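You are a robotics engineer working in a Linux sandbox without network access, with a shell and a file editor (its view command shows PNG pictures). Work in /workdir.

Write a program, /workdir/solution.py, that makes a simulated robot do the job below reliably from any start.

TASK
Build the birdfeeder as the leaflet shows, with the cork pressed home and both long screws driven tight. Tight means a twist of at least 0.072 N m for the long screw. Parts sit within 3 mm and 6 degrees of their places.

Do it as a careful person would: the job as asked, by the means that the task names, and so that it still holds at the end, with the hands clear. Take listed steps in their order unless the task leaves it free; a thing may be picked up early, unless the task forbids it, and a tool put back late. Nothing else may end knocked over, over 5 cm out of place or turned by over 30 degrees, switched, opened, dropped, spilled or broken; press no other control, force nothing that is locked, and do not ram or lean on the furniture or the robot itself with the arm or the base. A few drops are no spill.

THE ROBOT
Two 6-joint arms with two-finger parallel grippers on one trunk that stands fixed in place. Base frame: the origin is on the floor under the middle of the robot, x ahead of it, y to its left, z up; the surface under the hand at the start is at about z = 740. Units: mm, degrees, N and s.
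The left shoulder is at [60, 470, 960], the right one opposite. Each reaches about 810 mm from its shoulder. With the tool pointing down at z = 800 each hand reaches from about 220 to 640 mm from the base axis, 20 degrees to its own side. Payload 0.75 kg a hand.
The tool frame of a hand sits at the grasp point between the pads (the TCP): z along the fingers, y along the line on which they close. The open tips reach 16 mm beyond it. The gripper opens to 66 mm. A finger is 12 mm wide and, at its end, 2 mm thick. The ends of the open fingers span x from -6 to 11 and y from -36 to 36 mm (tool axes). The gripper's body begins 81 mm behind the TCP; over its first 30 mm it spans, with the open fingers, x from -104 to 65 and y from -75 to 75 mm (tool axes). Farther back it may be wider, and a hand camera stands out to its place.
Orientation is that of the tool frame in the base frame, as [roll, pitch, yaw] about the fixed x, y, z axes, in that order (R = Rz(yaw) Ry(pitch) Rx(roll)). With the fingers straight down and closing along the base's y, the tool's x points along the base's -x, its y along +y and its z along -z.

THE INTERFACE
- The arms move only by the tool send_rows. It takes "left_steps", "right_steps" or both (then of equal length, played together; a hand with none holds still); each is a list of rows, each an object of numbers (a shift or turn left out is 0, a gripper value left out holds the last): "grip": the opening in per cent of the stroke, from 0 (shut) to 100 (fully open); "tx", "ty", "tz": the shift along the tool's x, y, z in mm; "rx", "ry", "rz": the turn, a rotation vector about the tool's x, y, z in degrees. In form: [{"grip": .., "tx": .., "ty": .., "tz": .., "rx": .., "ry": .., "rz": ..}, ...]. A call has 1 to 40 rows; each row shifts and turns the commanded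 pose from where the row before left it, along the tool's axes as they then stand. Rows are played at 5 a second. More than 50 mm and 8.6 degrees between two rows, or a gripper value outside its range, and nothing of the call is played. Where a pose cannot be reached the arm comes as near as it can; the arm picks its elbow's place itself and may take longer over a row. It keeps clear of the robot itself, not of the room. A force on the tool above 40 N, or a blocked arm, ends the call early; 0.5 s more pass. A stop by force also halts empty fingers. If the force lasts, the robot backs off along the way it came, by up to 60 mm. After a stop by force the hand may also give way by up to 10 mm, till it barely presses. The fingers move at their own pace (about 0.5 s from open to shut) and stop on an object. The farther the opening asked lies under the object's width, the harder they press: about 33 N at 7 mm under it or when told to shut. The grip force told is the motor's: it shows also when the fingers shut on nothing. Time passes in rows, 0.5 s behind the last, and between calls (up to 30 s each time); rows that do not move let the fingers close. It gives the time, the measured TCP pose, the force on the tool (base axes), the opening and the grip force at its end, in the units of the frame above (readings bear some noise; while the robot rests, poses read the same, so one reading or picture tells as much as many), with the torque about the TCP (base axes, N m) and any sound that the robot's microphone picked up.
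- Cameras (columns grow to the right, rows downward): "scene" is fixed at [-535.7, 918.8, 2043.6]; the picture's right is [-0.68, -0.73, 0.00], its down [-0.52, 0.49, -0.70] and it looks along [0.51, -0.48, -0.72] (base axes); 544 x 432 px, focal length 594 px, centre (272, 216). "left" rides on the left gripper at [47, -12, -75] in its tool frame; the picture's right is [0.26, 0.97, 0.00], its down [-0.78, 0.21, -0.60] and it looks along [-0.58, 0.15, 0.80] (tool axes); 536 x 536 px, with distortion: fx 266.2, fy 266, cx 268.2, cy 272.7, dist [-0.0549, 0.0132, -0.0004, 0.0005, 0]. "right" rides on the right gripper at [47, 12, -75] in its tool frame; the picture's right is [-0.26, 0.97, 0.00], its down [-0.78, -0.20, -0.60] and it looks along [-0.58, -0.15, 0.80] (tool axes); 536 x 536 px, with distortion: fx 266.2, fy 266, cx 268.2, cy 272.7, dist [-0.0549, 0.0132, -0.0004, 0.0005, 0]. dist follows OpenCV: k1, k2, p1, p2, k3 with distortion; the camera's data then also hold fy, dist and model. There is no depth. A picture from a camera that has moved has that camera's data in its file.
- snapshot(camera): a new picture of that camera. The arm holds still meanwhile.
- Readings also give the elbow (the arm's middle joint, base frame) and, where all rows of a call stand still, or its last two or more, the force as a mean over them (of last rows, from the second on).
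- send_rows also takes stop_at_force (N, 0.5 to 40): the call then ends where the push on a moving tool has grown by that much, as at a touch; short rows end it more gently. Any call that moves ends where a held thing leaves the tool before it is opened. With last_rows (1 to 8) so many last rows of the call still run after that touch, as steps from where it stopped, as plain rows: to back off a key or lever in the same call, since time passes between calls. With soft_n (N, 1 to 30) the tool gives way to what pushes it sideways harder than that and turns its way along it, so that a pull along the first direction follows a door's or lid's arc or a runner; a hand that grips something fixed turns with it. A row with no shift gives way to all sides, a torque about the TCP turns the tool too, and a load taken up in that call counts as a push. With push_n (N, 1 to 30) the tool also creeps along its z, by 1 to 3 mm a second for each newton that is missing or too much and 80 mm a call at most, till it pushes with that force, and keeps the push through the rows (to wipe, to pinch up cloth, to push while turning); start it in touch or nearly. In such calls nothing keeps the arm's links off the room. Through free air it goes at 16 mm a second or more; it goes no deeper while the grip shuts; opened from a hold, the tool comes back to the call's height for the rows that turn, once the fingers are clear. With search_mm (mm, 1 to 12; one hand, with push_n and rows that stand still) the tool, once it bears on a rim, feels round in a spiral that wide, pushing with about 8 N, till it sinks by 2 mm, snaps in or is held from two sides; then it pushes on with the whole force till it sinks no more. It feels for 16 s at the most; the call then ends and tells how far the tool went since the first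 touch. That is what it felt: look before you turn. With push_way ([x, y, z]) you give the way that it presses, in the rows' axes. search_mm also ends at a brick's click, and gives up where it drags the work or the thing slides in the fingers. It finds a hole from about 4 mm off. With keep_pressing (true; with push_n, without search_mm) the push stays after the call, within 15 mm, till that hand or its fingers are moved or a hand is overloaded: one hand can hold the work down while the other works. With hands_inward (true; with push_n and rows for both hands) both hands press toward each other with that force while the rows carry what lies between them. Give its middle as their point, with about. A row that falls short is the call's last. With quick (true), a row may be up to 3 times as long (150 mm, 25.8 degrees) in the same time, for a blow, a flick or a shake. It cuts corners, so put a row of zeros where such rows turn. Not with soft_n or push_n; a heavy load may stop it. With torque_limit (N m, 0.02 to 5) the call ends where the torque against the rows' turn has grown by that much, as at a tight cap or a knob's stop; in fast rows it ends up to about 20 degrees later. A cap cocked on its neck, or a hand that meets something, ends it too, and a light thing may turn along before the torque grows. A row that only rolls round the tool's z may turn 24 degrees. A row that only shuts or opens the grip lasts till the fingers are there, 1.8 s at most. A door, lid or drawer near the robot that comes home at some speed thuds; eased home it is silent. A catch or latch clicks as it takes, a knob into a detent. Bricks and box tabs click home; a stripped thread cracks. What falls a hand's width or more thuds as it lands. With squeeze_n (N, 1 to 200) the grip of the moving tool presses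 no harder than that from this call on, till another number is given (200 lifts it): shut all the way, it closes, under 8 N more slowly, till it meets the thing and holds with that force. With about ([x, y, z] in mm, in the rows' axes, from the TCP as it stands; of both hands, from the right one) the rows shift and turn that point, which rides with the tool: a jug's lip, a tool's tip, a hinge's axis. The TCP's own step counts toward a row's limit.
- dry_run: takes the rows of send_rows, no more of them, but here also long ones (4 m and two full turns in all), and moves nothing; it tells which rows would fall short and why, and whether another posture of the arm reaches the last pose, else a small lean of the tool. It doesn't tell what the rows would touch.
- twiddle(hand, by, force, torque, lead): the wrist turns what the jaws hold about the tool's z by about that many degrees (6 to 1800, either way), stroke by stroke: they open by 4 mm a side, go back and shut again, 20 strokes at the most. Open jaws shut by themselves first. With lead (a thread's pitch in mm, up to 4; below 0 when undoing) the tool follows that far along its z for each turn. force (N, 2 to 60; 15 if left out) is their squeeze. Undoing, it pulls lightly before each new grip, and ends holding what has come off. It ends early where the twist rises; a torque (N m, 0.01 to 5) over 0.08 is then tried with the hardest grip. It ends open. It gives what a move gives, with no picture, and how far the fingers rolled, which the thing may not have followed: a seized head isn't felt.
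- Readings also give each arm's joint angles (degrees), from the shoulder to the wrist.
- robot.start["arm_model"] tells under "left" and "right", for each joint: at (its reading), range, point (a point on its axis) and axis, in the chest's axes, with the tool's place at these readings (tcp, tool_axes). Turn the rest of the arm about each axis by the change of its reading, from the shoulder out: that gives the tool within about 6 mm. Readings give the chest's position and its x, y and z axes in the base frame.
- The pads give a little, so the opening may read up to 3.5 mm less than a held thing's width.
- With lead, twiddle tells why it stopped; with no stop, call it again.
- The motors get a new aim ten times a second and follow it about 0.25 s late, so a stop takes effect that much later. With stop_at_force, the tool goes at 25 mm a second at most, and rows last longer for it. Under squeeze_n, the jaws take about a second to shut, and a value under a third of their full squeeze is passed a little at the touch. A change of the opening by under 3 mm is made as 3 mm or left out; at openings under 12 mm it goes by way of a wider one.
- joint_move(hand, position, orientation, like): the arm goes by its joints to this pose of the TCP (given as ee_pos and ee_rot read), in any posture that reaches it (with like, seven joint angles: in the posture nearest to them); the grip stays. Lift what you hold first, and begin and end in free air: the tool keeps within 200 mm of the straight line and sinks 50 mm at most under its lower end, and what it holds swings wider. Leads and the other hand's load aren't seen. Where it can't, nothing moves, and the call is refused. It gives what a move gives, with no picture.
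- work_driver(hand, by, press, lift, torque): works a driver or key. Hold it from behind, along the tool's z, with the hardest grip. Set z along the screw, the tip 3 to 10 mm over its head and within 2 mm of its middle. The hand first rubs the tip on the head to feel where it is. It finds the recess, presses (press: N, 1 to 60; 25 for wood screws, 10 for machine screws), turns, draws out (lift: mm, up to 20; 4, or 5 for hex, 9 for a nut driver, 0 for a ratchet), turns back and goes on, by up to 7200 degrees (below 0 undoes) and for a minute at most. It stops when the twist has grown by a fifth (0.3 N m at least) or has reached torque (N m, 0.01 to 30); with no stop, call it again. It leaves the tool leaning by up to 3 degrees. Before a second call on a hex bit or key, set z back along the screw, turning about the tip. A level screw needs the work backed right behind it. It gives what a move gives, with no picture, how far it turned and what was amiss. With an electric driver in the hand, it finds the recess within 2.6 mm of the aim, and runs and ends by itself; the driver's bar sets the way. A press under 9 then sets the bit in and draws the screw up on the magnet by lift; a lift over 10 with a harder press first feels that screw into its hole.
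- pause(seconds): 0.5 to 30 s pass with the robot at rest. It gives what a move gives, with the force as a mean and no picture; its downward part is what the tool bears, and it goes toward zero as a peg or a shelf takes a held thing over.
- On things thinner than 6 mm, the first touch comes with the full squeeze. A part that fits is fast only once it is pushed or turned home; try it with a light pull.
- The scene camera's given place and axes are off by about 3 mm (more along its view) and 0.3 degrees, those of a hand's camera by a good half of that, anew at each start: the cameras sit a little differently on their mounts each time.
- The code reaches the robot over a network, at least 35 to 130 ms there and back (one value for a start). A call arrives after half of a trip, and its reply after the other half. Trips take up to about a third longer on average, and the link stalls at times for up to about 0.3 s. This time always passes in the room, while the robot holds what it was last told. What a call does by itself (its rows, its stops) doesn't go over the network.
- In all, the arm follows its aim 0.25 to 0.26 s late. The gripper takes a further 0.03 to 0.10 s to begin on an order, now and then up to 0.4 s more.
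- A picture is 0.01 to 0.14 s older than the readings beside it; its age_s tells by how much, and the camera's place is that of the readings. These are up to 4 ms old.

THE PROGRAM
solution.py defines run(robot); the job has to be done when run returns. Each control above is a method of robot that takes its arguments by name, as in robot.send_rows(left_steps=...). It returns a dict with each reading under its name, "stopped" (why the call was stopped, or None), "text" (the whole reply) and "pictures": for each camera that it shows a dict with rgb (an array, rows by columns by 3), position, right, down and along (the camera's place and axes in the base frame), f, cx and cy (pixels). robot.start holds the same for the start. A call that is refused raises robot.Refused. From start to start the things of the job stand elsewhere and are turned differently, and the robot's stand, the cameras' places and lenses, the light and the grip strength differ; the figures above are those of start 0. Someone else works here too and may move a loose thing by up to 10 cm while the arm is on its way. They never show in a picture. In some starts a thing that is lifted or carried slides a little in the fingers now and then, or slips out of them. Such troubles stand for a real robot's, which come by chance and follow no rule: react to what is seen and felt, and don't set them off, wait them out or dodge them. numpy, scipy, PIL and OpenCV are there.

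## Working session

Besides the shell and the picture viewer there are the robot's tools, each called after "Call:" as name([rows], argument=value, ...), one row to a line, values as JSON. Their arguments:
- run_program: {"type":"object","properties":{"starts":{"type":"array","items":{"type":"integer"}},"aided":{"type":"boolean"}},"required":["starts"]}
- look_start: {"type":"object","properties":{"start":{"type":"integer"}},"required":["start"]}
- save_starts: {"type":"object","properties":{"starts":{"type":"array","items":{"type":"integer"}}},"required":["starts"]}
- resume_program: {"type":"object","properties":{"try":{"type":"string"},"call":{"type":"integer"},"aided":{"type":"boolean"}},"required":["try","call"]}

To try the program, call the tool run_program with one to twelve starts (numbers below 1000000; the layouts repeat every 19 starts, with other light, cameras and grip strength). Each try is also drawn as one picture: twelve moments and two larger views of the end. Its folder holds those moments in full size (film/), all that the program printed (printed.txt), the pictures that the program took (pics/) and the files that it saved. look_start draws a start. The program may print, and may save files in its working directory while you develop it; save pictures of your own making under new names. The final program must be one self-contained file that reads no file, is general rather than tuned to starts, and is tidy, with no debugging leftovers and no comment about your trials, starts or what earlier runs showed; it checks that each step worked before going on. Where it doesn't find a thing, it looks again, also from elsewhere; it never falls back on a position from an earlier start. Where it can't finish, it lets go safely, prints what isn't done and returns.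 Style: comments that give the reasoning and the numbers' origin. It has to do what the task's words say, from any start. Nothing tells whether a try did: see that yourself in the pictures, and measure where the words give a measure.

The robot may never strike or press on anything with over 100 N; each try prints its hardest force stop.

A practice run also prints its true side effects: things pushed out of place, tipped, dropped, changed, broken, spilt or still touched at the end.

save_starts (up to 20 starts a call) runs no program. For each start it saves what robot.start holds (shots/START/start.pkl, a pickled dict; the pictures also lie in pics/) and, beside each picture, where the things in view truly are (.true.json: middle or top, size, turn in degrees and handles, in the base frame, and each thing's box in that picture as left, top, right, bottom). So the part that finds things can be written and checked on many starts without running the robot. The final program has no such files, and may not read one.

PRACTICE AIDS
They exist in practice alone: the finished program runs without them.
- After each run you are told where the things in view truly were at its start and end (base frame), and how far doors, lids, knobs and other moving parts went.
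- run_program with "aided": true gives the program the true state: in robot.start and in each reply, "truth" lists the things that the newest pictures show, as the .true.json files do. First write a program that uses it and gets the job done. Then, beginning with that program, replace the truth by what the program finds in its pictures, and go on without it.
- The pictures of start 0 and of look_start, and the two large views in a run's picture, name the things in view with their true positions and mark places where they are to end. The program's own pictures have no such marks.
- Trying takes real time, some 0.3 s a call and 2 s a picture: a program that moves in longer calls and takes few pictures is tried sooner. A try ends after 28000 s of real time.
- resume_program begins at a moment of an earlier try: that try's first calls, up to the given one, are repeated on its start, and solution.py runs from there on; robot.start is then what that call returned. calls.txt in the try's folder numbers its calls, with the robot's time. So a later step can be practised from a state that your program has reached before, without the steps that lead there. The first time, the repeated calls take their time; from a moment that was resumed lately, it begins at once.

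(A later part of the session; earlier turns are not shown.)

```bash
cd /workdir && cat src/d_arm.py src/e_view.py
```

```text
# ----------------------------------------------------------------------------
# Belief: one Kalman filter over the arms' hidden errors and the poses of all things.
# ----------------------------------------------------------------------------
class Belief:
    """Each member owns a block of the state and has locate(): its pose in the room, and how a change
    of the state twists that pose (in the room's axes)."""
    SIZE = 204  # two arms of 30 numbers, and up to 24 things of 6

    def __init__(self):
        self.P = np.zeros((self.SIZE, self.SIZE))
        self.members, self.used = [], 0

    def enter(self, member, deviations):
        member.block = slice(self.used, self.used + len(deviations))
        self.used += len(deviations)
        self.members.append(member)
        self.reset(member.block, deviations)

    def reset(self, block, deviations):
        self.P[block, :] = self.P[:, block] = 0
        self.loosen(block, deviations)

    def loosen(self, block, deviations):
        self.P[block, block] += np.diag(np.square(deviations)) if np.ndim(deviations) == 1 else deviations

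    def state(self):
        return self.P.copy(), [member.estimate() for member in self.members]

    def restore(self, state):
        self.P = state[0].copy()
        for member, estimate in zip(self.members, state[1]):
            member.estimate(estimate)

    def relative(self, a, b):
        """b's pose in a's frame (the room's if a is None), and how the state twists it in b's own axes."""
        T, J = b.locate()
        Ta, Ja = a.locate() if a else (np.eye(4), 0)
        return inv(Ta) @ T, adjoint(inv(T)) @ (J - Ja)

    def doubt(self, a, b):
        G = self.relative(a, b)[1]
        return G @ self.P @ G.T

    def learn(self, a, b, T, weight, pull=0.0):
        """Takes in that b's pose in a's frame is T, twisted by what solves weight @ twist = pull."""
        total = np.zeros(self.SIZE)
        for _ in range(3):
            now, G = self.relative(a, b)
            PG = self.P @ G.T
            gain = PG @ np.linalg.inv(np.eye(6) + weight @ G @ PG)
            step = gain @ (pull + weight @ (to_twist(inv(now) @ T) + G @ total)) - total
            total += step
            for member in self.members:
                member.nudge(step[member.block])
            if np.abs((G @ step)[3:]).max() < 0.3 * DEG:
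                break
        self.P -= gain @ weight @ PG.T
        self.P = (self.P + self.P.T) / 2


class Thing:
    """Its pose is kept in its parent's frame: the room (None), a hand, or the thing that it sits in."""

    def __init__(self, belief, kind, T, deviations, parent=None):
        self.belief, self.kind, self.shape, self.T, self.parent = belief, kind, kind.shape, T, parent
        self.seat = None     # its place in the base's frame, once it sits there
        self.home = None     # the rack or block that it was taken from, and its pose in that
        self.lost = False
        belief.enter(self, deviations)

    def nudge(self, step):
        if step.any():
            self.T = self.T @ from_twist(step)

    def estimate(self, T=None):
        self.T = self.T if T is None else T
        return self.T

    def carriers(self):
        """Itself, and all that it rests in."""
        return [self] + (self.parent.carriers() if isinstance(self.parent, Thing) else [self.parent])

    def missing(self):
        return any(isinstance(carrier, Thing) and carrier.lost for carrier in self.carriers())

    def pose(self):
        return self.parent.pose() @ self.T if self.parent else self.T

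    def locate(self):
        T, J = self.parent.locate() if self.parent else (np.eye(4), np.zeros((6, Belief.SIZE)))
        T = T @ self.T
        J[:, self.block] += adjoint(T)
        return T, J

    def pass_to(self, parent, deviations):
        """Changes the parent and keeps the pose, which the change disturbs by about the deviations."""
        self.T, G = self.belief.relative(parent, self)
        P = self.belief.P
        P[self.block, :] = G @ P
        P[:, self.block] = P @ G.T
        self.parent = parent
        self.belief.loosen(self.block, deviations)

    def put(self, parent, T, deviations):
        self.parent, self.T = parent, T
        self.belief.reset(self.block, deviations)


# ----------------------------------------------------------------------------
# The arms. Link lengths and joint ranges are those of robot.start["arm_model"].
# ----------------------------------------------------------------------------
UPPER_ARM, FOREARM, WRIST = np.array([60.0, 0, 300]), 300.0, 199.8
LOWEST, HIGHEST = np.array([-175, -104, 2, -175, 8, -175]), np.array([175, 70, 178, 175, 126, 175])
REACH = 594.0  # of 606: closer to the stretched arm the elbow swings far for every millimetre
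TIP = np.array([3.5, 0, 16])  # the middle of the fingers' ends
OPENING = 66.0

# The gripper in the tool frame, from the task's figures and from its outline in the hand cameras.
# A finger's y counts outward from its pad.
FINGER = ([(x, y, 16) for x in (-1.2, 8.7) for y in (0, 1.5)] + [(-23, 5.5, -53), (-23, 27, -53), (20, 5, -37), (20, 22, -37)],
          [(x, y, z) for x, z in ((19, -42), (26, -45), (28, -52), (20, -75), (-30, -75), (-30, -64), (-23, -53))
           for y in (6.5, 26.5)])
GRIPPER_BODY = [box(-38, 28, -76, 76, -108, -75, False), box(-40, 30, -25, 25, -170, -108, False),
                box(-120, -40, -26, 26, -146, -89, False)]

# The stand's table-like top as the robot keeps clear of it, and each arm's turret on it.
STAND = Shape([box(-100, 175, -700, 700, 770, 837, False)] + [drum(95, 2, 837, 1000, (60, s * 470)) for s in SIGNS])


def rotation_y(a):
    c, s = math.cos(a), math.sin(a)
    return np.array([[c, 0, s], [0, 1, 0], [-s, 0, c]])


def rotation_z(a):
    c, s = math.cos(a), math.sin(a)
    return np.array([[c, -s, 0], [s, c, 0], [0, 0, 1]])


class Arm:
    """q holds the six joint angles as they are read. The true arm differs by `error`: an offset and a
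    scale error at each joint, a twist of the arm on its stand, one of the camera on the hand, and a
    small twist of the hand that changes with the posture and stands for everything else."""
    WANDER = spread(0.3, 0.04)
    DEVIATIONS = np.r_[0.7, 0.7, 0.7, 2.5, 2.5, 2.5, [0.12] * 6, spread(4, 0.2), spread(1.5, 0.2), WANDER]

    def __init__(self, belief, name, start):
        self.belief, self.name, self.side = belief, name, 1 if name == 'left' else -1
        self.shoulder = np.array([60.0, 470.0 * self.side, 960.0])
        self.error = np.zeros(30)
        belief.enter(self, self.DEVIATIONS)
        self.held, self.shapes = None, {}
        self.q = self.solve(self.reading(start), strict=False)
        self.width = start[name + '_grip_width']
        self.mount = inv(self.reading(start)) @ given_pose(start['pictures'][name])
        self.lens = Lens(start['pictures'][name])

    def reading(self, reply):
        axes = Rotation.from_euler('xyz', reply[self.name + '_ee_rot'], degrees=True).as_matrix()
        return pose(reply[self.name + '_ee_pos'], axes)

    def links(self, q):
        """The ideal arm: its tool pose, and a point and the axis of each joint."""
        a = np.asarray(q) * DEG
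        turret = rotation_z(-self.side * a[0])
        fore = turret @ rotation_y(a[1] + a[2])
        rolled = fore @ rotation_z(-self.side * a[3])
        hand = rolled @ rotation_y(a[4]) @ rotation_z(-self.side * a[5])
        elbow = self.shoulder + turret @ rotation_y(a[1]) @ UPPER_ARM
        wrist = elbow + FOREARM * fore[:, 2]
        points = np.array([self.shoulder, self.shoulder, elbow, wrist, wrist, wrist])
        axes = np.array([-self.side * EZ, turret[:, 1], turret[:, 1], -self.side * fore[:, 2], rolled[:, 1],
                         -self.side * hand[:, 2]])
        return pose(wrist + WRIST * hand[:, 2], hand), points, axes

    def solve(self, T, strict=True):
        """The ideal arm's joint angles, elbow up; None where the wrist is out of reach."""
        x, y, z = T[:3, 3] - WRIST * T[:3, 2] - self.shoulder
        span, upper = math.sqrt(x * x + y * y + z * z), math.hypot(60, 300)
        if strict and not 120 < span < REACH:
            return None
        azimuth, slope = math.atan2(y, x), math.atan2(math.hypot(x, y), z)
        lower = slope - math.acos(min(1, (upper ** 2 + span ** 2 - FOREARM ** 2) / (2 * upper * span))) - math.atan2(60, 300)
        fore = slope + math.acos(min(1, (FOREARM ** 2 + span ** 2 - upper ** 2) / (2 * FOREARM * span)))
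        R = (rotation_z(azimuth) @ rotation_y(fore)).T @ T[:3, :3]
        return np.array([-self.side * azimuth, lower, fore - lower, -self.side * math.atan2(R[1, 2], R[0, 2]),
                         math.acos(np.clip(R[2, 2], -1, 1)), -self.side * math.atan2(R[2, 1], -R[2, 0])]) / DEG

    def footing(self):
        return pose(self.shoulder) @ from_twist(self.error[12:18]) @ pose(-self.shoulder)

    def bent(self, q):
        return q + self.error[:6] + self.error[6:12] * q / 100

    def pose(self, q=None):
        """Where the tool truly is."""
        return self.footing() @ self.links(self.bent(self.q if q is None else q))[0] @ from_twist(self.error[24:])

    def joints_for(self, T, margin=3.0):
        """The readings at which the tool truly is at T, or None."""
        q = self.solve(inv(self.footing()) @ T @ inv(from_twist(self.error[24:])))
        if q is None:
            return None
        q = (q - self.error[:6]) / (1 + self.error[6:12] / 100)
        return q if (q > LOWEST + margin).all() and (q < HIGHEST - margin).all() and abs(q[3]) < 120 else None

    def locate(self, q=None):
        q = self.q if q is None else q
        _, points, axes = self.links(self.bent(q))
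        T, footing = self.pose(q), self.footing()
        joints = adjoint(footing) @ np.c_[np.cross(points, axes), axes].T * DEG
        J = np.zeros((6, Belief.SIZE))
        J[:, self.block] = np.c_[joints, joints * q / 100, adjoint(footing @ pose(self.shoulder)), np.zeros((6, 6)), adjoint(T)]
        return T, J

    def camera_on_hand(self):
        return self.mount @ from_twist(self.error[18:24])

    def nudge(self, step):
        self.error += step

    def estimate(self, error=None):
        self.error = self.error if error is None else error.copy()
        return self.error.copy()

    def moved_to(self, q):
        """What was learnt of the posture's own error fades over some 40 degrees of joint travel."""
        keep = math.exp(-np.linalg.norm(q - self.q) / 40)
        block = slice(self.block.stop - 6, self.block.stop)
        self.error[24:] *= keep
        self.belief.P[block, :] *= keep
        self.belief.P[:, block] *= keep
        self.belief.loosen(block, self.WANDER * math.sqrt(1 - keep ** 2))
        self.q = q

    def fingers(self, width):
        return [np.array(points) * (1, s, 1) + (0, s * width / 2, 0) for s in SIGNS for points in FINGER]

    def gripper(self, width=None):
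        width = int(round(self.width if width is None else width))
        if width not in self.shapes:
            camera = box(28, 65, -12 * self.side - 14, -12 * self.side + 14, -98, -67, False)
            self.shapes[width] = Shape([Hull(points) for points in self.fingers(width)] + GRIPPER_BODY + [camera])
        return self.shapes[width]

    def load(self):
        return [(self.held.shape, self.held.T)] if self.held else []

    def bones(self, q):
        """Points along the upper arm, forearm and wrist; the links are some 40 mm thick around them."""
        T, points, _ = self.links(self.bent(q))
        return np.vstack([np.linspace(points[1], points[2], 6)[2:], np.linspace(points[2], points[3], 11)[1:],
                          apply(T, (0, 0, -165))])


# ----------------------------------------------------------------------------
# Pictures: a thing's pose is measured by laying its shape's edges on the picture's edges.
# ----------------------------------------------------------------------------
def given_pose(picture):
    axes = np.c_[picture['right'], picture['down'], picture['along']]
    return pose(picture['position'], Rotation.from_matrix(axes).as_matrix())


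class Lens:
    def __init__(self, picture):
        self.size = np.asarray(picture['rgb']).shape[1::-1]
        self.focal = np.array([picture['f'], picture.get('fy', picture['f'])], float)
        self.centre = np.array([picture['cx'], picture['cy']], float)
        self.dist = np.array(picture.get('dist', np.zeros(5)), float)

    def project(self, points):
        z = np.maximum(points[:, 2], 1.0)
        x, y = np.clip(points[:, 0] / z, -2, 2), np.clip(points[:, 1] / z, -2, 2)
        k1, k2, p1, p2, k3 = self.dist
        r2 = x * x + y * y
        gain = 1 + r2 * (k1 + r2 * (k2 + r2 * k3))
        return np.stack([x * gain + 2 * p1 * x * y + p2 * (r2 + 2 * x * x),
                         y * gain + 2 * p2 * x * y + p1 * (r2 + 2 * y * y)], 1) * self.focal + self.centre

    def rays(self, pixels):
        matrix = np.array([[self.focal[0], 0, self.centre[0]], [0, self.focal[1], self.centre[1]], [0, 0, 1]])
        return np.c_[cv2.undistortPoints(np.asarray(pixels, float)[:, None], matrix, self.dist)[:, 0], np.ones(len(pixels))]


class Edges:
    """Samples of a shape's edges as a camera sees them from the pose T."""

    def __init__(self, lens, rows, T, step):
        self.rows = rows
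        points = apply(T, rows[:, :3])
        self.pixel = lens.project(points)
        flow = np.stack([lens.project(points + 0.01 * T[:3, k]) - self.pixel for k in range(3)], 1) * 100
        along = np.einsum('nk,nkp->np', rows[:, 3:6], flow)
        self.normal = unit(along) @ np.array([[0., 1], [-1, 0]])
        across = np.einsum('nkp,np->nk', flow, self.normal)
        # Pixels across the edge for each unit of a twist in the shape's axes.
        self.J = np.c_[across, np.cross(rows[:, :3], across)]
        # Samples closer than 4 pixels share their noise.
        self.share = np.minimum(np.linalg.norm(along, axis=1) * step / 4, 1.5)
        self.zoom = np.linalg.norm(across, axis=1)

    def weights(self, trust):
        """A sample scatters by 0.6 pixels; a whole line is off by 0.15 pixels and 0.08 mm besides, and a
        round thing's outline, which its shading blurs, by twice that."""
        weight = trust * self.share / 0.6 ** 2
        line = np.unique(self.rows[:, 12], return_inverse=True)[1]
        bias = np.hypot(0.15, 0.08 * self.zoom) * (1 + (self.rows[:, 12] < 0))
        return weight / (1 + np.bincount(line, weight)[line] * bias ** 2)


class Viewpoint:
    """A hand's camera at the joint angles q, with the picture's area that its own fingers cover."""

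    def __init__(self, arm, q, width):
        self.arm, self.lens, self.q = arm, arm.lens, q
        self.blocked = np.ones(self.lens.size[::-1], np.uint8)
        self.blocked[4:-4, 4:-4] = 0
        for points in arm.fingers(width):
            # Grown by 1.2 mm for the camera's uncertain place on the hand.
            grown = np.vstack([points + s * 1.2 * axis for s in SIGNS for axis in (EX, EY, EZ)])
            self.cover(self.blocked, apply(inv(arm.camera_on_hand()), grown))

    def cover(self, mask, points):
        """Marks the outline of a convex body, given by points in the camera's frame, with a rim of 2 pixels."""
        outline = cv2.convexHull((points[:, :2] / np.maximum(points[:, 2:], 3)).astype(np.float32))[:, 0]
        outline = np.linspace(outline, np.roll(outline, -1, 0), 5, endpoint=False, axis=1).reshape(-1, 2)
        outline = np.rint(self.lens.project(np.c_[outline, np.ones(len(outline))] * 10)).astype(np.int32)
        cv2.fillPoly(mask, [outline], 1)
        cv2.polylines(mask, [outline], True, 1, 5)

    def pose(self):
        return self.arm.pose(self.q) @ self.arm.camera_on_hand()

    def locate(self):
        T, J = self.arm.locate(self.q)
        T = T @ self.arm.camera_on_hand()
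        J[:, self.arm.block.start + 18:self.arm.block.start + 24] += adjoint(T)
        return T, J

    def shows(self, points):
        """Which points, in the camera's frame, fall on the free part of the picture."""
        u, v = np.clip(np.rint(self.lens.project(points)).astype(int), 0, np.array(self.lens.size) - 1).T
        return (points[:, 2] > 10) & (self.blocked[v, u] == 0)

    def visible(self, shape, T, screens=(), stride=1):
        """The edge samples in sight; screens are other shapes with their poses in the camera's frame."""
        eye = inv(T)[:3, 3]
        rows = shape.edges(eye)[::stride]
        rows = rows[self.shows(apply(T, rows[:, :3]))]
        lifted = rows[:, :3] + 0.4 * unit(eye - rows[:, :3]) + 0.2 * (rows[:, 6:9] + rows[:, 9:12])
        for other, To, margin in [(shape, T, -0.15)] + [(other, To, 0.3) for other, To in screens]:
            if len(rows):
                back = inv(To)
                keep = ~other.hides(back[:3, 3], apply(back @ T, lifted), margin)
                rows, lifted = rows[keep], lifted[keep]
        return rows


class Match:
    """A fitted pose in the camera's frame. weight and pull: the normal equations of the edges alone.
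    support: the share of the expected edges that the picture shows there. length: those, in pixels."""

    def __init__(self, T, weight, pull, support, length):
        self.T, self.weight, self.pull, self.support, self.length = T, weight, pull, support, length


class View(Viewpoint):
    def __init__(self, arm, picture, q, width):
        super().__init__(arm, q, width)
        self.image = cv2.GaussianBlur(np.asarray(picture['rgb'], np.float32), (0, 0), 0.6)
        # Most of a picture is plain, so its median slope is the camera's grain.
        slope = np.linalg.norm(self.image[::4, 2::4] - self.image[::4, :-2:4][:, :self.image[:, 2::4].shape[1]], axis=2) / 2
        self.grain = float(np.median(slope[self.blocked[::4, 2::4] == 0]))

    def colours(self):
        """How well each pixel fits each colour class, from 0 to 255. The log ratios of red to green and of
        green to blue do not depend on the light; the grey of table and wall gives the camera's cast."""
        log = np.log(self.image + 6)
        u, v = log[..., 0] - log[..., 1], log[..., 1] - log[..., 2]
        grey = (np.abs(u - 0.04) < 0.15) & (np.abs(v - 0.09) < 0.15) & (self.image[..., 1] > 50) & (self.blocked == 0)
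        u, v = (u - np.median(u[grey]), v - np.median(v[grey])) if grey.sum() > 2000 else (u - 0.04, v - 0.09)

        def ramp(value, none, full):
            return np.clip((value - none) / (full - none), 0, 1)

        fits = {'wood': ramp(u, 0.22, 0.34) * ramp(v - u, -0.3, -0.1) * ramp(v - u, 0.35, 0.22),
                'pale': ramp(v, 0.08, 0.2) * ramp(u, 0, 0.08) * ramp(u, 0.4, 0.3) * ramp(v - u, 0.4, 0.25),
                'green': ramp(u, -0.06, -0.16) * ramp(v, 0, 0.1), 'red': ramp(u - v, 0.3, 0.6),
                'grey': ramp(np.hypot(u, v), 0.26, 0.12)}
        return {name: np.uint8(255 * fit) for name, fit in fits.items()}

    def edgels(self):
        """The picture's edge pixels: the row and column of each, its ray, that of the next along its edge, and its clearness."""
        gx, gy = (cv2.Sobel(self.image, cv2.CV_32F, dx, 1 - dx, scale=1 / 8) for dx in (1, 0))
        xx, xy, yy = (gx * gx).sum(2), (gx * gy).sum(2), (gy * gy).sum(2)
        slope, across = np.sqrt(xx + yy), np.arctan2(2 * xy, xx - yy) / 2
        v, u = np.nonzero((slope > 1.5 + 1.5 * self.grain) & (self.blocked == 0))
        cos, sin, here = np.cos(across[v, u]), np.sin(across[v, u]), slope[v, u]
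        du, dv = np.rint(cos).astype(int), np.rint(sin).astype(int)
        crest = (here > slope[v - dv, u - du]) & (here >= slope[v + dv, u + du])
        strength = here[crest] - 1 - 1.2 * self.grain
        return ((v[crest], u[crest]), self.lens.rays(np.c_[u, v][crest]), self.lens.rays(np.c_[u - sin, v + cos][crest]),
                strength / (strength + 6))

    def slopes(self, edges, reach):
        """The colour's slope across each sample, from -reach to reach pixels in half pixels."""
        steps = np.arange(-reach - 0.5, reach + 0.6, 0.5)
        along = edges.normal @ np.array([[0., 1], [-1, 0]])
        profile = 0
        for side in (-1.2, 0, 1.2):
            at = ((edges.pixel + side * along)[:, None] + steps[:, None] * edges.normal[:, None]).astype(np.float32)
            profile = profile + cv2.remap(self.image, at, None, cv2.INTER_CUBIC, borderMode=cv2.BORDER_REPLICATE) / 3
        return np.linalg.norm(profile[:, 2:] - profile[:, :-2], axis=2)

    def peaks(self, edges, reach):
        """The places of the slope's peaks across each sample, and how clearly each is an edge (0 to 1)."""
        slope = self.slopes(edges, reach + 0.5)
        before, here, after = slope[:, :-2], slope[:, 1:-1], slope[:, 2:]
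        strength = np.where((here > before) & (here >= after), np.maximum(here - 1 - 1.2 * self.grain, 0), 0)
        offset = 0.25 * (before - after) / np.minimum(before - 2 * here + after, -1e-6)
        return np.arange(-reach, reach + 0.1, 0.5) + np.clip(offset, -0.25, 0.25), strength / (strength + 6)

    def nearest(self, edges, tolerance):
        offset, clear = self.peaks(edges, int(2 * tolerance + 1))
        trust = clear / (1 + (offset / tolerance) ** 2) ** 2
        best = np.arange(len(trust)), trust.argmax(1)
        return offset[best], trust[best]

    def refine(self, shape, T, rows, expected, prior, tolerances):
        """Gauss-Newton steps; the prior holds what the edges leave free."""
        for tolerance in tolerances:
            edges = Edges(self.lens, rows, T, shape.step)
            offset, trust = self.nearest(edges, tolerance)
            weight = edges.weights(trust) * min(1, 0.8 / tolerance) ** 2
            H, pull = edges.J.T @ (weight[:, None] * edges.J), edges.J.T @ (weight * offset)
            step = np.linalg.solve(H + prior, pull - prior @ to_twist(inv(expected) @ T))
            T = T @ from_twist(step)
        shown = trust @ edges.share
        return Match(T, H, pull - H @ step, shown / max(edges.share.sum(), 1e-6), 4 * shown)

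    def match(self, shape, expected, doubt, screens=(), guess=None, search=8.0):
        """The best fit near the expected pose, whose covariance is doubt. Parallel edges make many wrong
        fits, so poses are drawn at random around the best so far, up to some `search` pixels, till that
        brings nothing better: once where the doubt spans two pixels, four times where it spans eight."""
        T = expected if guess is None else guess
        prior = np.linalg.inv(doubt + np.diag(spread(0.05, 0.02) ** 2))
        random = np.random.default_rng(0)
        best, idle, patience = -np.inf, 0, 1
        while idle < patience:
            rows = self.visible(shape, T, screens)
            if len(rows) < 8:
                return None
            few = rows[::1 + len(rows) // 250]
            edges = Edges(self.lens, few, T, shape.step * len(rows) / len(few))
            moves = edges.J.T @ edges.J / len(few)
            scatter = np.linalg.inv(prior / 4 + moves / search ** 2)
            wide = math.sqrt(np.trace(moves @ scatter))
            starts = [T] + (self.draw(edges, T, scatter, moves, wide, random) if wide > 1.5 else [])
            fits = [self.refine(shape, start, few, expected, prior, (2, 1.3, 0.8)) for start in starts]
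            errors = [to_twist(inv(expected) @ fit.T) for fit in fits]
            # One standard deviation against the prior counts as much as a pixel and a half of edge.
            merit = [fit.length * len(rows) / len(few) - 1.5 * e @ prior @ e for fit, e in zip(fits, errors)]
            idle = 0 if max(merit) > best + 0.03 * abs(max(merit)) + 1 else idle + 1
            best, T, patience = max(best, *merit), fits[int(np.argmax(merit))].T, min(int(wide / 4), 4)
        rows = self.visible(shape, T, screens)
        return self.refine(shape, T, rows, expected, prior, (1, 0.7, 0.7)) if len(rows) >= 8 else None

    def draw(self, edges, T, scatter, moves, wide, random):
        """Up to four distinct poses that lay the samples on edges, each draw narrower than the one before."""
        reach = int(2 * wide + 3)
        clear = self.peaks(edges, reach)[1].astype(np.float32)
        twists = random.standard_normal((2000, 6)) @ np.linalg.cholesky(scatter).T * random.uniform(0.2, 1, (2000, 1))
        for blur, count in ((max(wide / 8, 1), 16), (max(wide / 16, 0.8), 10), (0.7, 4)):
            table = cv2.GaussianBlur(cv2.dilate(clear, np.ones((1, 1 + 2 * int(2 * blur)))), (0, 1), 2 * blur)
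            place = np.clip(np.rint(2 * (twists @ edges.J.T + reach)).astype(int), 0, table.shape[1] - 1)
            twists, best = twists[np.argsort(-(table[np.arange(len(table)), place] @ edges.share))], []
            while len(best) < count and len(twists):
                best.append(twists[0])
                twists = twists[(((twists - best[-1]) @ moves) * (twists - best[-1])).sum(1) > (1.5 * blur) ** 2]
            narrow = np.linalg.cholesky(np.linalg.inv(np.linalg.inv(scatter) + moves / blur ** 2))
            twists = np.repeat(best, 100, 0) + random.standard_normal((100 * len(best), 6)) @ narrow.T * 0.7
        return [T @ from_twist(twist) for twist in best]
```

```bash
cd /workdir && cat src/f_hand.py src/g_space.py src/h_bench.py
```

```text
# ----------------------------------------------------------------------------
# Driving an arm.
# ----------------------------------------------------------------------------
class Trouble(Exception):
    """A step did not work out; it may be tried again."""


DOWN = np.diag([-1.0, 1, -1])
FAST, STEADY, SLOW = 34.0, 12.0, 3.0  # mm a row


def facing(yaw, pitch=0.0, roll=0.0):
    """Tool axes: fingers down, camera looking along the yaw; the pitch swings the fingers that way."""
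    return turn(EZ, yaw) @ turn(EY, -pitch) @ turn(EX, roll) @ DOWN


def size_of(step):
    """A step's length in mm, where the 8.6 degrees allowed to a row count as its 50 mm."""
    twist = to_twist(step)
    return max(np.linalg.norm(twist[:3]), np.linalg.norm(twist[3:]) / DEG * 50 / 8.6)


class Hand(Arm):
    """Each joint is a spring with friction. It trails its aim by a sag, in proportion to gravity's
    torque, and by a band in the direction of travel. Both are added to the aims beforehand; the
    figures are from slow moves to and fro. A millimetre of scatter on each axis remains. A third of it
    belongs to the posture: that share of each free move's error goes into the trim."""
    SAG = np.array([0, 0.16, 0.17, 0.8, 0.31, 0])           # degrees per N m
    BAND = np.array([0.28, 0.12, 0.43, 0.12, 0.11, 0.32])   # degrees; the shoulder's grows with its load

    def __init__(self, bench, name):
        super().__init__(bench.belief, name, bench.robot.start)
        self.bench, self.grasp = bench, None
        self.aim, self.trim = None, np.zeros(3)              # the commanded pose, while it is known

    def lag(self, q, way):
        T, points, axes = self.links(q)
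        weights = [((points[1] + points[2]) / 2, 0.8, 2), ((points[2] + points[3]) / 2, 0.6, 3), (apply(T, (0, 0, -120)), 0.9, 6)]
        if self.held:
            weights.append((apply(T @ self.held.T, self.held.shape.middle), self.held.kind.mass, 6))
        torque = np.zeros(6)
        for at, mass, joints in weights:
            arm = at - points[:joints]
            torque[:joints] += 9.81e-3 * mass * (axes[:joints, 1] * arm[:, 0] - axes[:joints, 0] * arm[:, 1])
        return (self.BAND + np.r_[0, 0.09 * abs(torque[1]), np.zeros(4)]) * way - self.SAG * torque

    def aim_for(self, q, way=0):
        return shifted(self.links(q + self.lag(q, way))[0], self.trim)

    def grip_of(self, width):
        return float(np.clip(width / OPENING * 100, 0, 100))

    def send(self, rows, **options):
        return self.bench.call('send_rows', **{self.name + '_steps': rows}, **options)

    def resume(self):
        """Makes the commanded pose known: rows only tell changes, a joint move tells the pose itself."""
        aim = self.aim_for(self.q)
        self.bench.call('joint_move', hand=self.name, position=aim[:3, 3].tolist(), like=np.insert(self.q, 2, 0).tolist(),
                        orientation=Rotation.from_matrix(aim[:3, :3]).as_euler('xyz', degrees=True).tolist())
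        self.aim = aim

    def play(self, aims, width=None, **options):
        """Sends the commanded poses as rows. A stop, by force or because a held thing is lost, is trouble."""
        rows = []
        for aim in aims:
            for left in range(math.ceil(size_of(inv(self.aim) @ aim) / 48 + 1e-9), 0, -1):
                twist = to_twist(inv(self.aim) @ aim) / left
                rows.append(dict(zip(('tx', 'ty', 'tz', 'rx', 'ry', 'rz'), np.r_[twist[:3], twist[3:] / DEG].tolist())))
                self.aim = self.aim @ from_twist(twist)
        if width is not None:
            rows[0]['grip'] = self.grip_of(width)
        for first in range(0, len(rows), 40):
            reply = self.send(rows[first:first + 40], **options)
            if reply['stopped']:
                self.aim = self.reading(reply)
                raise Trouble(f"the {self.name} arm was stopped: {reply['stopped']}")

    def run(self, rows, width=None, touch=False):
        """Plays joint angles, a row each. The last row takes the band away again, or the joints would creep on."""
        if self.aim is None:
            self.resume()
        self.trim = self.trim * math.exp(-np.linalg.norm(rows[-1] - self.q) / 30)
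        way, aims = np.zeros(6), []
        for before, q in zip([self.q, *rows], rows):
            way = np.clip(way + (q - before) / 0.08, -1, 1)
            aims.append(self.aim_for(q, way))
        self.play(aims + [aims[-1]] * 2 + [self.aim_for(rows[-1])], width)
        if not touch:
            self.trim = self.trim + np.clip((self.links(rows[-1])[0] - self.links(self.q)[0])[:3, 3], -3, 3) / 3

    def follow(self, path, speed, width=None, touch=False):
        """Runs along joint waypoints, easing in and out."""
        path = np.vstack([self.q, path])
        poses = [self.links(q)[0] for q in path]
        steps = [max(size_of(inv(a) @ b), 5 * np.abs(dq).max()) for a, b, dq in zip(poses, poses[1:], np.diff(path, axis=0))]
        length = np.r_[0, np.cumsum(steps)]
        t = np.linspace(0, 1, 3 + math.ceil(1.5 * length[-1] / speed))[1:]
        self.run(np.stack([np.interp(length[-1] * t * t * (3 - 2 * t), length, joint) for joint in path.T], 1), width, touch)

    def trace(self, poses):
        """Goes slowly from pose to pose, with a row's rest at each so that no corner is cut."""
        rows = [self.q]
        for start, goal in zip([self.pose(), *poses], poses):
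            count = 2 if np.linalg.norm((goal - start)[:2, 3]) < 3 else 3
            twist = to_twist(inv(start) @ goal)
            rows += [self.joints_for(start @ from_twist(twist * min(k / count, 1)), 1.0) for k in range(1, count + 2)]
        if any(q is None for q in rows):
            raise Trouble(f'the {self.name} arm cannot reach')
        self.run(rows[1:], touch=True)

    def straight(self, start, goal, margin=1.0):
        """Joint waypoints along a straight line of the true tool, or None."""
        twist = to_twist(inv(start) @ goal)
        count = 1 + int(size_of(from_twist(twist)) / 12)
        path = [self.joints_for(start @ from_twist(twist * (k + 1) / count), margin) for k in range(count)]
        return None if any(q is None for q in path) else path

    def standoff(self, T, by):
        """The pose drawn back along the fingers and, where that is out of reach, toward the camera's side."""
        poses = (T @ pose((aside, 0, -by)) for aside in (0, 10, 20, 40, 70) if aside < by)
        return next((back for back in poses if self.joints_for(back) is not None), None)

    def go(self, goal, speed=STEADY, width=None, touch=False):
        path = None if goal is None else self.straight(self.pose(), goal)
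        if path is None:
            raise Trouble(f'the {self.name} arm cannot reach')
        self.follow(path, speed, width, touch)

    def firm_way(self, point=TIP):
        """The way to aim so that the springy joints press the point straight down; both in the tool's axes."""
        T, points, axes = self.links(self.q)
        moves = np.cross(axes, apply(T, point) - points)
        return T[:3, :3].T @ unit(-(self.SAG * moves[:, 2]) @ moves)

    def withdraw(self, by):
        """A shift in the tool's axes, after a call that has moved the commanded pose by itself."""
        self.aim = None
        self.send([dict(zip(('tx', 'ty', 'tz'), (by / 3).tolist()))] * 3)

    def open_to(self, width):
        reply = self.send([{'grip': self.grip_of(width)}])
        return reply[self.name + '_grip_width']


# ----------------------------------------------------------------------------
# Room to move.
# ----------------------------------------------------------------------------
LINK = 42.0      # an arm's half thickness
BERTH = 22.0     # kept on journeys: the tool trails its aim and cuts corners by some 10 mm


class Space:
    """What one hand has to keep clear of: the table, the stand, solids as (shape, pose), and the other
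    arm in some postures. A load is a (shape, pose in the hand)."""

    def __init__(self, hand, solids, other=None, postures=(), furniture=True):
        self.hand, self.solids, self.furniture = hand, list(solids), furniture
        self.bones = np.vstack([other.bones(q) for q in postures]) if postures else np.zeros((0, 3))
        for q in postures:
            self.solids += [(shape, other.pose(q) @ T) for shape, T in [(other.gripper(OPENING), np.eye(4))] + other.load()]
        self.middles = np.array([apply(T, shape.middle) for shape, T in self.solids]).reshape(-1, 3)
        self.radii = np.array([shape.radius for shape, _ in self.solids])

    def gaps(self, q, width, load=(), enough=BERTH):
        """The room to each obstacle, up to enough."""
        hand = self.hand
        T, gripper, bones = hand.pose(q), hand.gripper(width), hand.bones(q)
        if self.furniture:
            # The robot keeps its commanded pose off the stand by itself, and then stops short.
            yield gap(STAND, np.eye(4), gripper, hand.aim_for(q), enough + 3) - 3
        for shape, at in [(gripper, T)] + [(shape, T @ held) for shape, held in load]:
            if self.furniture:
                yield apply(at, shape.corners)[:, 2].min() - TABLE
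                yield gap(STAND, np.eye(4), shape, at, enough + 2) - 2
            for k in np.flatnonzero(np.linalg.norm(self.middles - apply(at, shape.middle), axis=1)
                                    < self.radii + shape.radius + enough):
                yield gap(shape, at, *self.solids[k], enough)
            if len(self.bones):
                yield shape.distance(apply(inv(at), self.bones)).min() - LINK
        apart = np.linalg.norm(self.middles[:, None] - bones, axis=2).min(1, initial=np.inf)
        for k in np.flatnonzero(apart < self.radii + LINK + enough):
            shape, at = self.solids[k]
            yield shape.distance(apply(inv(at), bones)).min() - LINK
        yield np.linalg.norm(self.bones[:, None] - bones, axis=2).min(initial=np.inf) - 2 * LINK

    def room(self, q, width, load=(), enough=BERTH):
        return min(enough, *self.gaps(q, width, load, enough))

    def crowding(self, q, width, load=(), least=0.5):
        """A cost for every obstacle within 12 mm; infinite where one is closer than `least`."""
        cost = 0.0
        for room in self.gaps(q, width, load, 12.0):
            if room < least:
                return math.inf
            cost += (max(12 - room, 0) / 8) ** 3
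        return cost

    def raised(self, q, by):
        """The joints with the tool shifted, and drawn toward the shoulder where it is then out of reach."""
        T = shifted(self.hand.links(q)[0], by)
        wrist = T[:3, 3] - WRIST * T[:3, 2] - self.hand.shoulder
        beyond = np.linalg.norm(wrist[:2]) - math.sqrt(max((REACH - 10) ** 2 - wrist[2] ** 2, 0))
        q_up = self.hand.solve(shifted(T, -max(beyond, 0) * unit(wrist * (1, 1, 0))), strict=False)
        return np.clip(q + wrap(q_up - q), LOWEST + 5, HIGHEST - 5)

    def route(self, start, goal, width, load=(), tries=60):
        """Joint waypoints by way of a point over either end, with the corners cut: as low as gives the full
        berth, which grows from what there is at the ends. Then by points drawn at random; None if all fail."""
        ends = [self.room(q, width, load) - 1.5 for q in (start, goal)]
        random = np.random.default_rng(0)
        rises = [(a * EZ, b * EZ) for a, b in ((0, 0), (40, 40), (90, 40), (40, 90), (100, 100), (170, 40), (40, 170),
                                               (170, 170), (250, 100), (100, 250), (260, 260))]
        rises += [random.uniform((-1, -1, 0.3), (1, 1, 1.6), (2, 3)) * random.uniform(30, 200, (2, 1)) for _ in range(tries)]
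        for first, second in rises:
            corners = np.array([start, self.raised(start, first), self.raised(goal, second), goal])
            path = np.vstack([np.linspace(a, b, 1 + int(np.abs(b - a).max() / 2), endpoint=False)
                              for a, b in zip(corners, corners[1:])] + [goal])
            for _ in range(8):
                path[1:-1] = (path[:-2] + path[1:-1] + path[2:]) / 3
            poses = [self.hand.links(q)[0] for q in path]
            length = np.r_[0, np.cumsum([size_of(inv(a) @ b) for a, b in zip(poses, poses[1:])])]
            need = np.minimum(BERTH - 0.1, np.minimum(ends[0] + np.maximum(length - 20, 0) / 6,
                                                      ends[1] + np.maximum(length[-1] - length - 20, 0) / 6))
            if all(room >= need[k] for k in random.permutation(len(path)) for room in self.gaps(path[k], width, load)):
                return path[1:]
        return None


# ----------------------------------------------------------------------------
# The bench: both hands and all things found so far.
# ----------------------------------------------------------------------------
# Till the table has been searched, everything up to the height of a standing driver counts as taken,
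# and so does the far side, where the leaflet leans.
UNSEEN = [(Shape([box(150, 900, -700, 700, TABLE, TABLE + 230, False)], step=50), np.eye(4)),
          (Shape([box(650, 900, -700, 700, TABLE, TABLE + 270, False)], step=50), np.eye(4))]
FEWEST = 20.0   # pixels of edge; fewer tell nothing


class Bench:
    def __init__(self, robot):
        self.robot, self.belief, self.things, self.unseen = robot, Belief(), [], UNSEEN
        self.left, self.right = self.hands = Hand(self, 'left'), Hand(self, 'right')

    def call(self, control, **arguments):
        try:
            reply = getattr(self.robot, control)(**arguments)
        except self.robot.Refused as refusal:
            raise Trouble(f'{control} was refused: {refusal}') from None
        if reply.get('heard'): note('heard', reply['heard'])  # DEV
        for hand in self.hands:
            if hand.name + '_ee_pos' in reply:
                hand.moved_to(hand.solve(hand.reading(reply), strict=False))
                hand.width = reply[hand.name + '_grip_width']
        return reply

    def other(self, hand):
        return self.right if hand is self.left else self.left

    def of(self, kind):
        return [thing for thing in self.things if thing.kind is kind]

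    def solids(self, without=()):
        """The things that are in no hand, but for those named and what rests in them."""
        return self.unseen + [(thing.shape, thing.pose()) for thing in self.things
                              if not thing.missing() and not {*thing.carriers()} & {*without, *self.hands}]

    def space(self, hand, without=(), postures=None):
        """The other arm counts where it stands, unless other postures, or none, are given."""
        other = self.other(hand)
        return Space(hand, self.solids(without), other, [other.q] if postures is None else postures)

    def make_way(self, hand, postures):
        """Parks the other arm if it is near any of the postures."""
        other = self.other(hand)
        space = Space(hand, [], other, [other.q], furniture=False)
        if any(space.room(q, OPENING, hand.load(), 30) < 30 for q in postures if q is not None):
            self.park(other)

    def travel(self, hand, goal, width=None):
        """Takes the hand to the joint angles; the other arm makes way if it has to."""
        if goal is None:
            raise Trouble(f'the {hand.name} arm cannot reach')
        widest = max(hand.width, width or 0)
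        path = self.space(hand).route(hand.q, goal, widest, hand.load())
        if path is None and self.park(self.other(hand)):
            path = self.space(hand).route(hand.q, goal, widest, hand.load())
        if path is None:
            raise Trouble(f'no free way for the {hand.name} arm')
        hand.follow(path, FAST if hand.held is None else 0.75 * FAST, width)

    def visit(self, hand, postures):
        """Takes the empty hand to the first of the postures that has a free way; tells whether one had."""
        for q in postures:
            if q is hand.q:
                return True
            path = self.space(hand).route(hand.q, q, OPENING, tries=10)
            if path is not None:
                hand.follow(path, FAST, OPENING)
                return True
        return False

    def park(self, hand):
        """Takes the hand to its own side, high up; tells whether it had to move."""
        goal = hand.joints_for(pose((290, 470 * hand.side, 1070), facing(0)))
        if np.abs(goal - hand.q).max() < 5:
            return False
        path = self.space(hand).route(hand.q, goal, hand.width, hand.load())
        if path is None:
            raise Trouble(f'no free way for the {hand.name} arm')
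        hand.follow(path, FAST)
        return True

    def snap(self, hand):
        picture = self.call('snapshot', camera=hand.name)['pictures'][hand.name]
        hand.moved_to(hand.solve(given_pose(picture) @ inv(hand.mount), strict=False))
        return View(hand, picture, hand.q, hand.width)

    def add(self, kind, T, deviations, parent=None):
        self.things.append(Thing(self.belief, kind, T, deviations, parent))
        return self.things[-1]

    def screens(self, point, thing=None):
        """What may hide the thing from a viewpoint: the other things and the other gripper, in the camera's frame."""
        other, back = self.other(point.arm), inv(point.pose())
        solids = [(t.shape, t.pose()) for t in self.things if t is not thing and not t.missing()] + [(other.gripper(), other.pose())]
        return [(shape, back @ T) for shape, T in solids]

    def match(self, view, thing, guess=None):
        """The thing's fit in the view; None if it does not show there. Low views show fewer of its edges
        than those from above, by which it was found."""
        expected, doubt = self.belief.relative(view, thing)[0], self.belief.doubt(view, thing)
        match = view.match(thing.shape, expected, doubt, self.screens(view, thing), guess, 8 if guess is None else 12)
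        return match if match and match.support >= min(thing.kind.least, 0.32) and match.length >= FEWEST else None

    def absorb(self, views, thing, guess=None):
        """Learns from each view in turn; tells how many pixels of edge then fit in all."""
        matches = []
        for view in views:
            matches.append(self.match(view, thing, guess))
            if matches[-1]:
                self.belief.learn(view, thing, matches[-1].T, matches[-1].weight, matches[-1].pull)
        matches[:-1] = [match and self.match(view, thing) for view, match in zip(views, matches[:-1])]
        return sum(match.length for match in matches if match)

    def measure(self, views, thing, upset=None):
        """Learns from the views; tells whether they show the thing. upset: the covariance of a disturbance
        that it may have had, which is believed only if it brings clearly more edges to fit."""
        before = self.belief.state()
        was = [self.belief.relative(view, thing)[0] for view in views]  # DEV
        length = self.absorb(views, thing)
        # The larger a thing, the more of its edges may fit somewhere by chance.
        chance = 2 * math.sqrt(thing.shape.half[:2].prod()) / 3
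        needed = max(1.12 * length + 15 if thing.seat is None else 1.2 * length + 15 + chance, FEWEST + chance)
        best = self.belief.state()
        steady = length  # DEV
        for first in range(0 if upset is None else len(views)):
            self.belief.restore(before)
            self.belief.loosen(thing.block, upset)
            moved = self.absorb(views[first:] + views[:first], thing)
            if moved > needed:
                length, needed, best = moved, moved, self.belief.state()
        self.belief.restore(best)
        note('  see', ''.join(view.arm.name[0] for view in views), thing.kind.name, 'MOVED %d >' % steady if steady != length else '', int(length), tw(inv(was[0]) @ self.belief.relative(views[0], thing)[0]))  # DEV
        for k, view in enumerate(views): record(len(views) - 1 - k, thing.kind.name, was[k], self.belief.relative(view, thing)[0])  # DEV
        return length > 0
```

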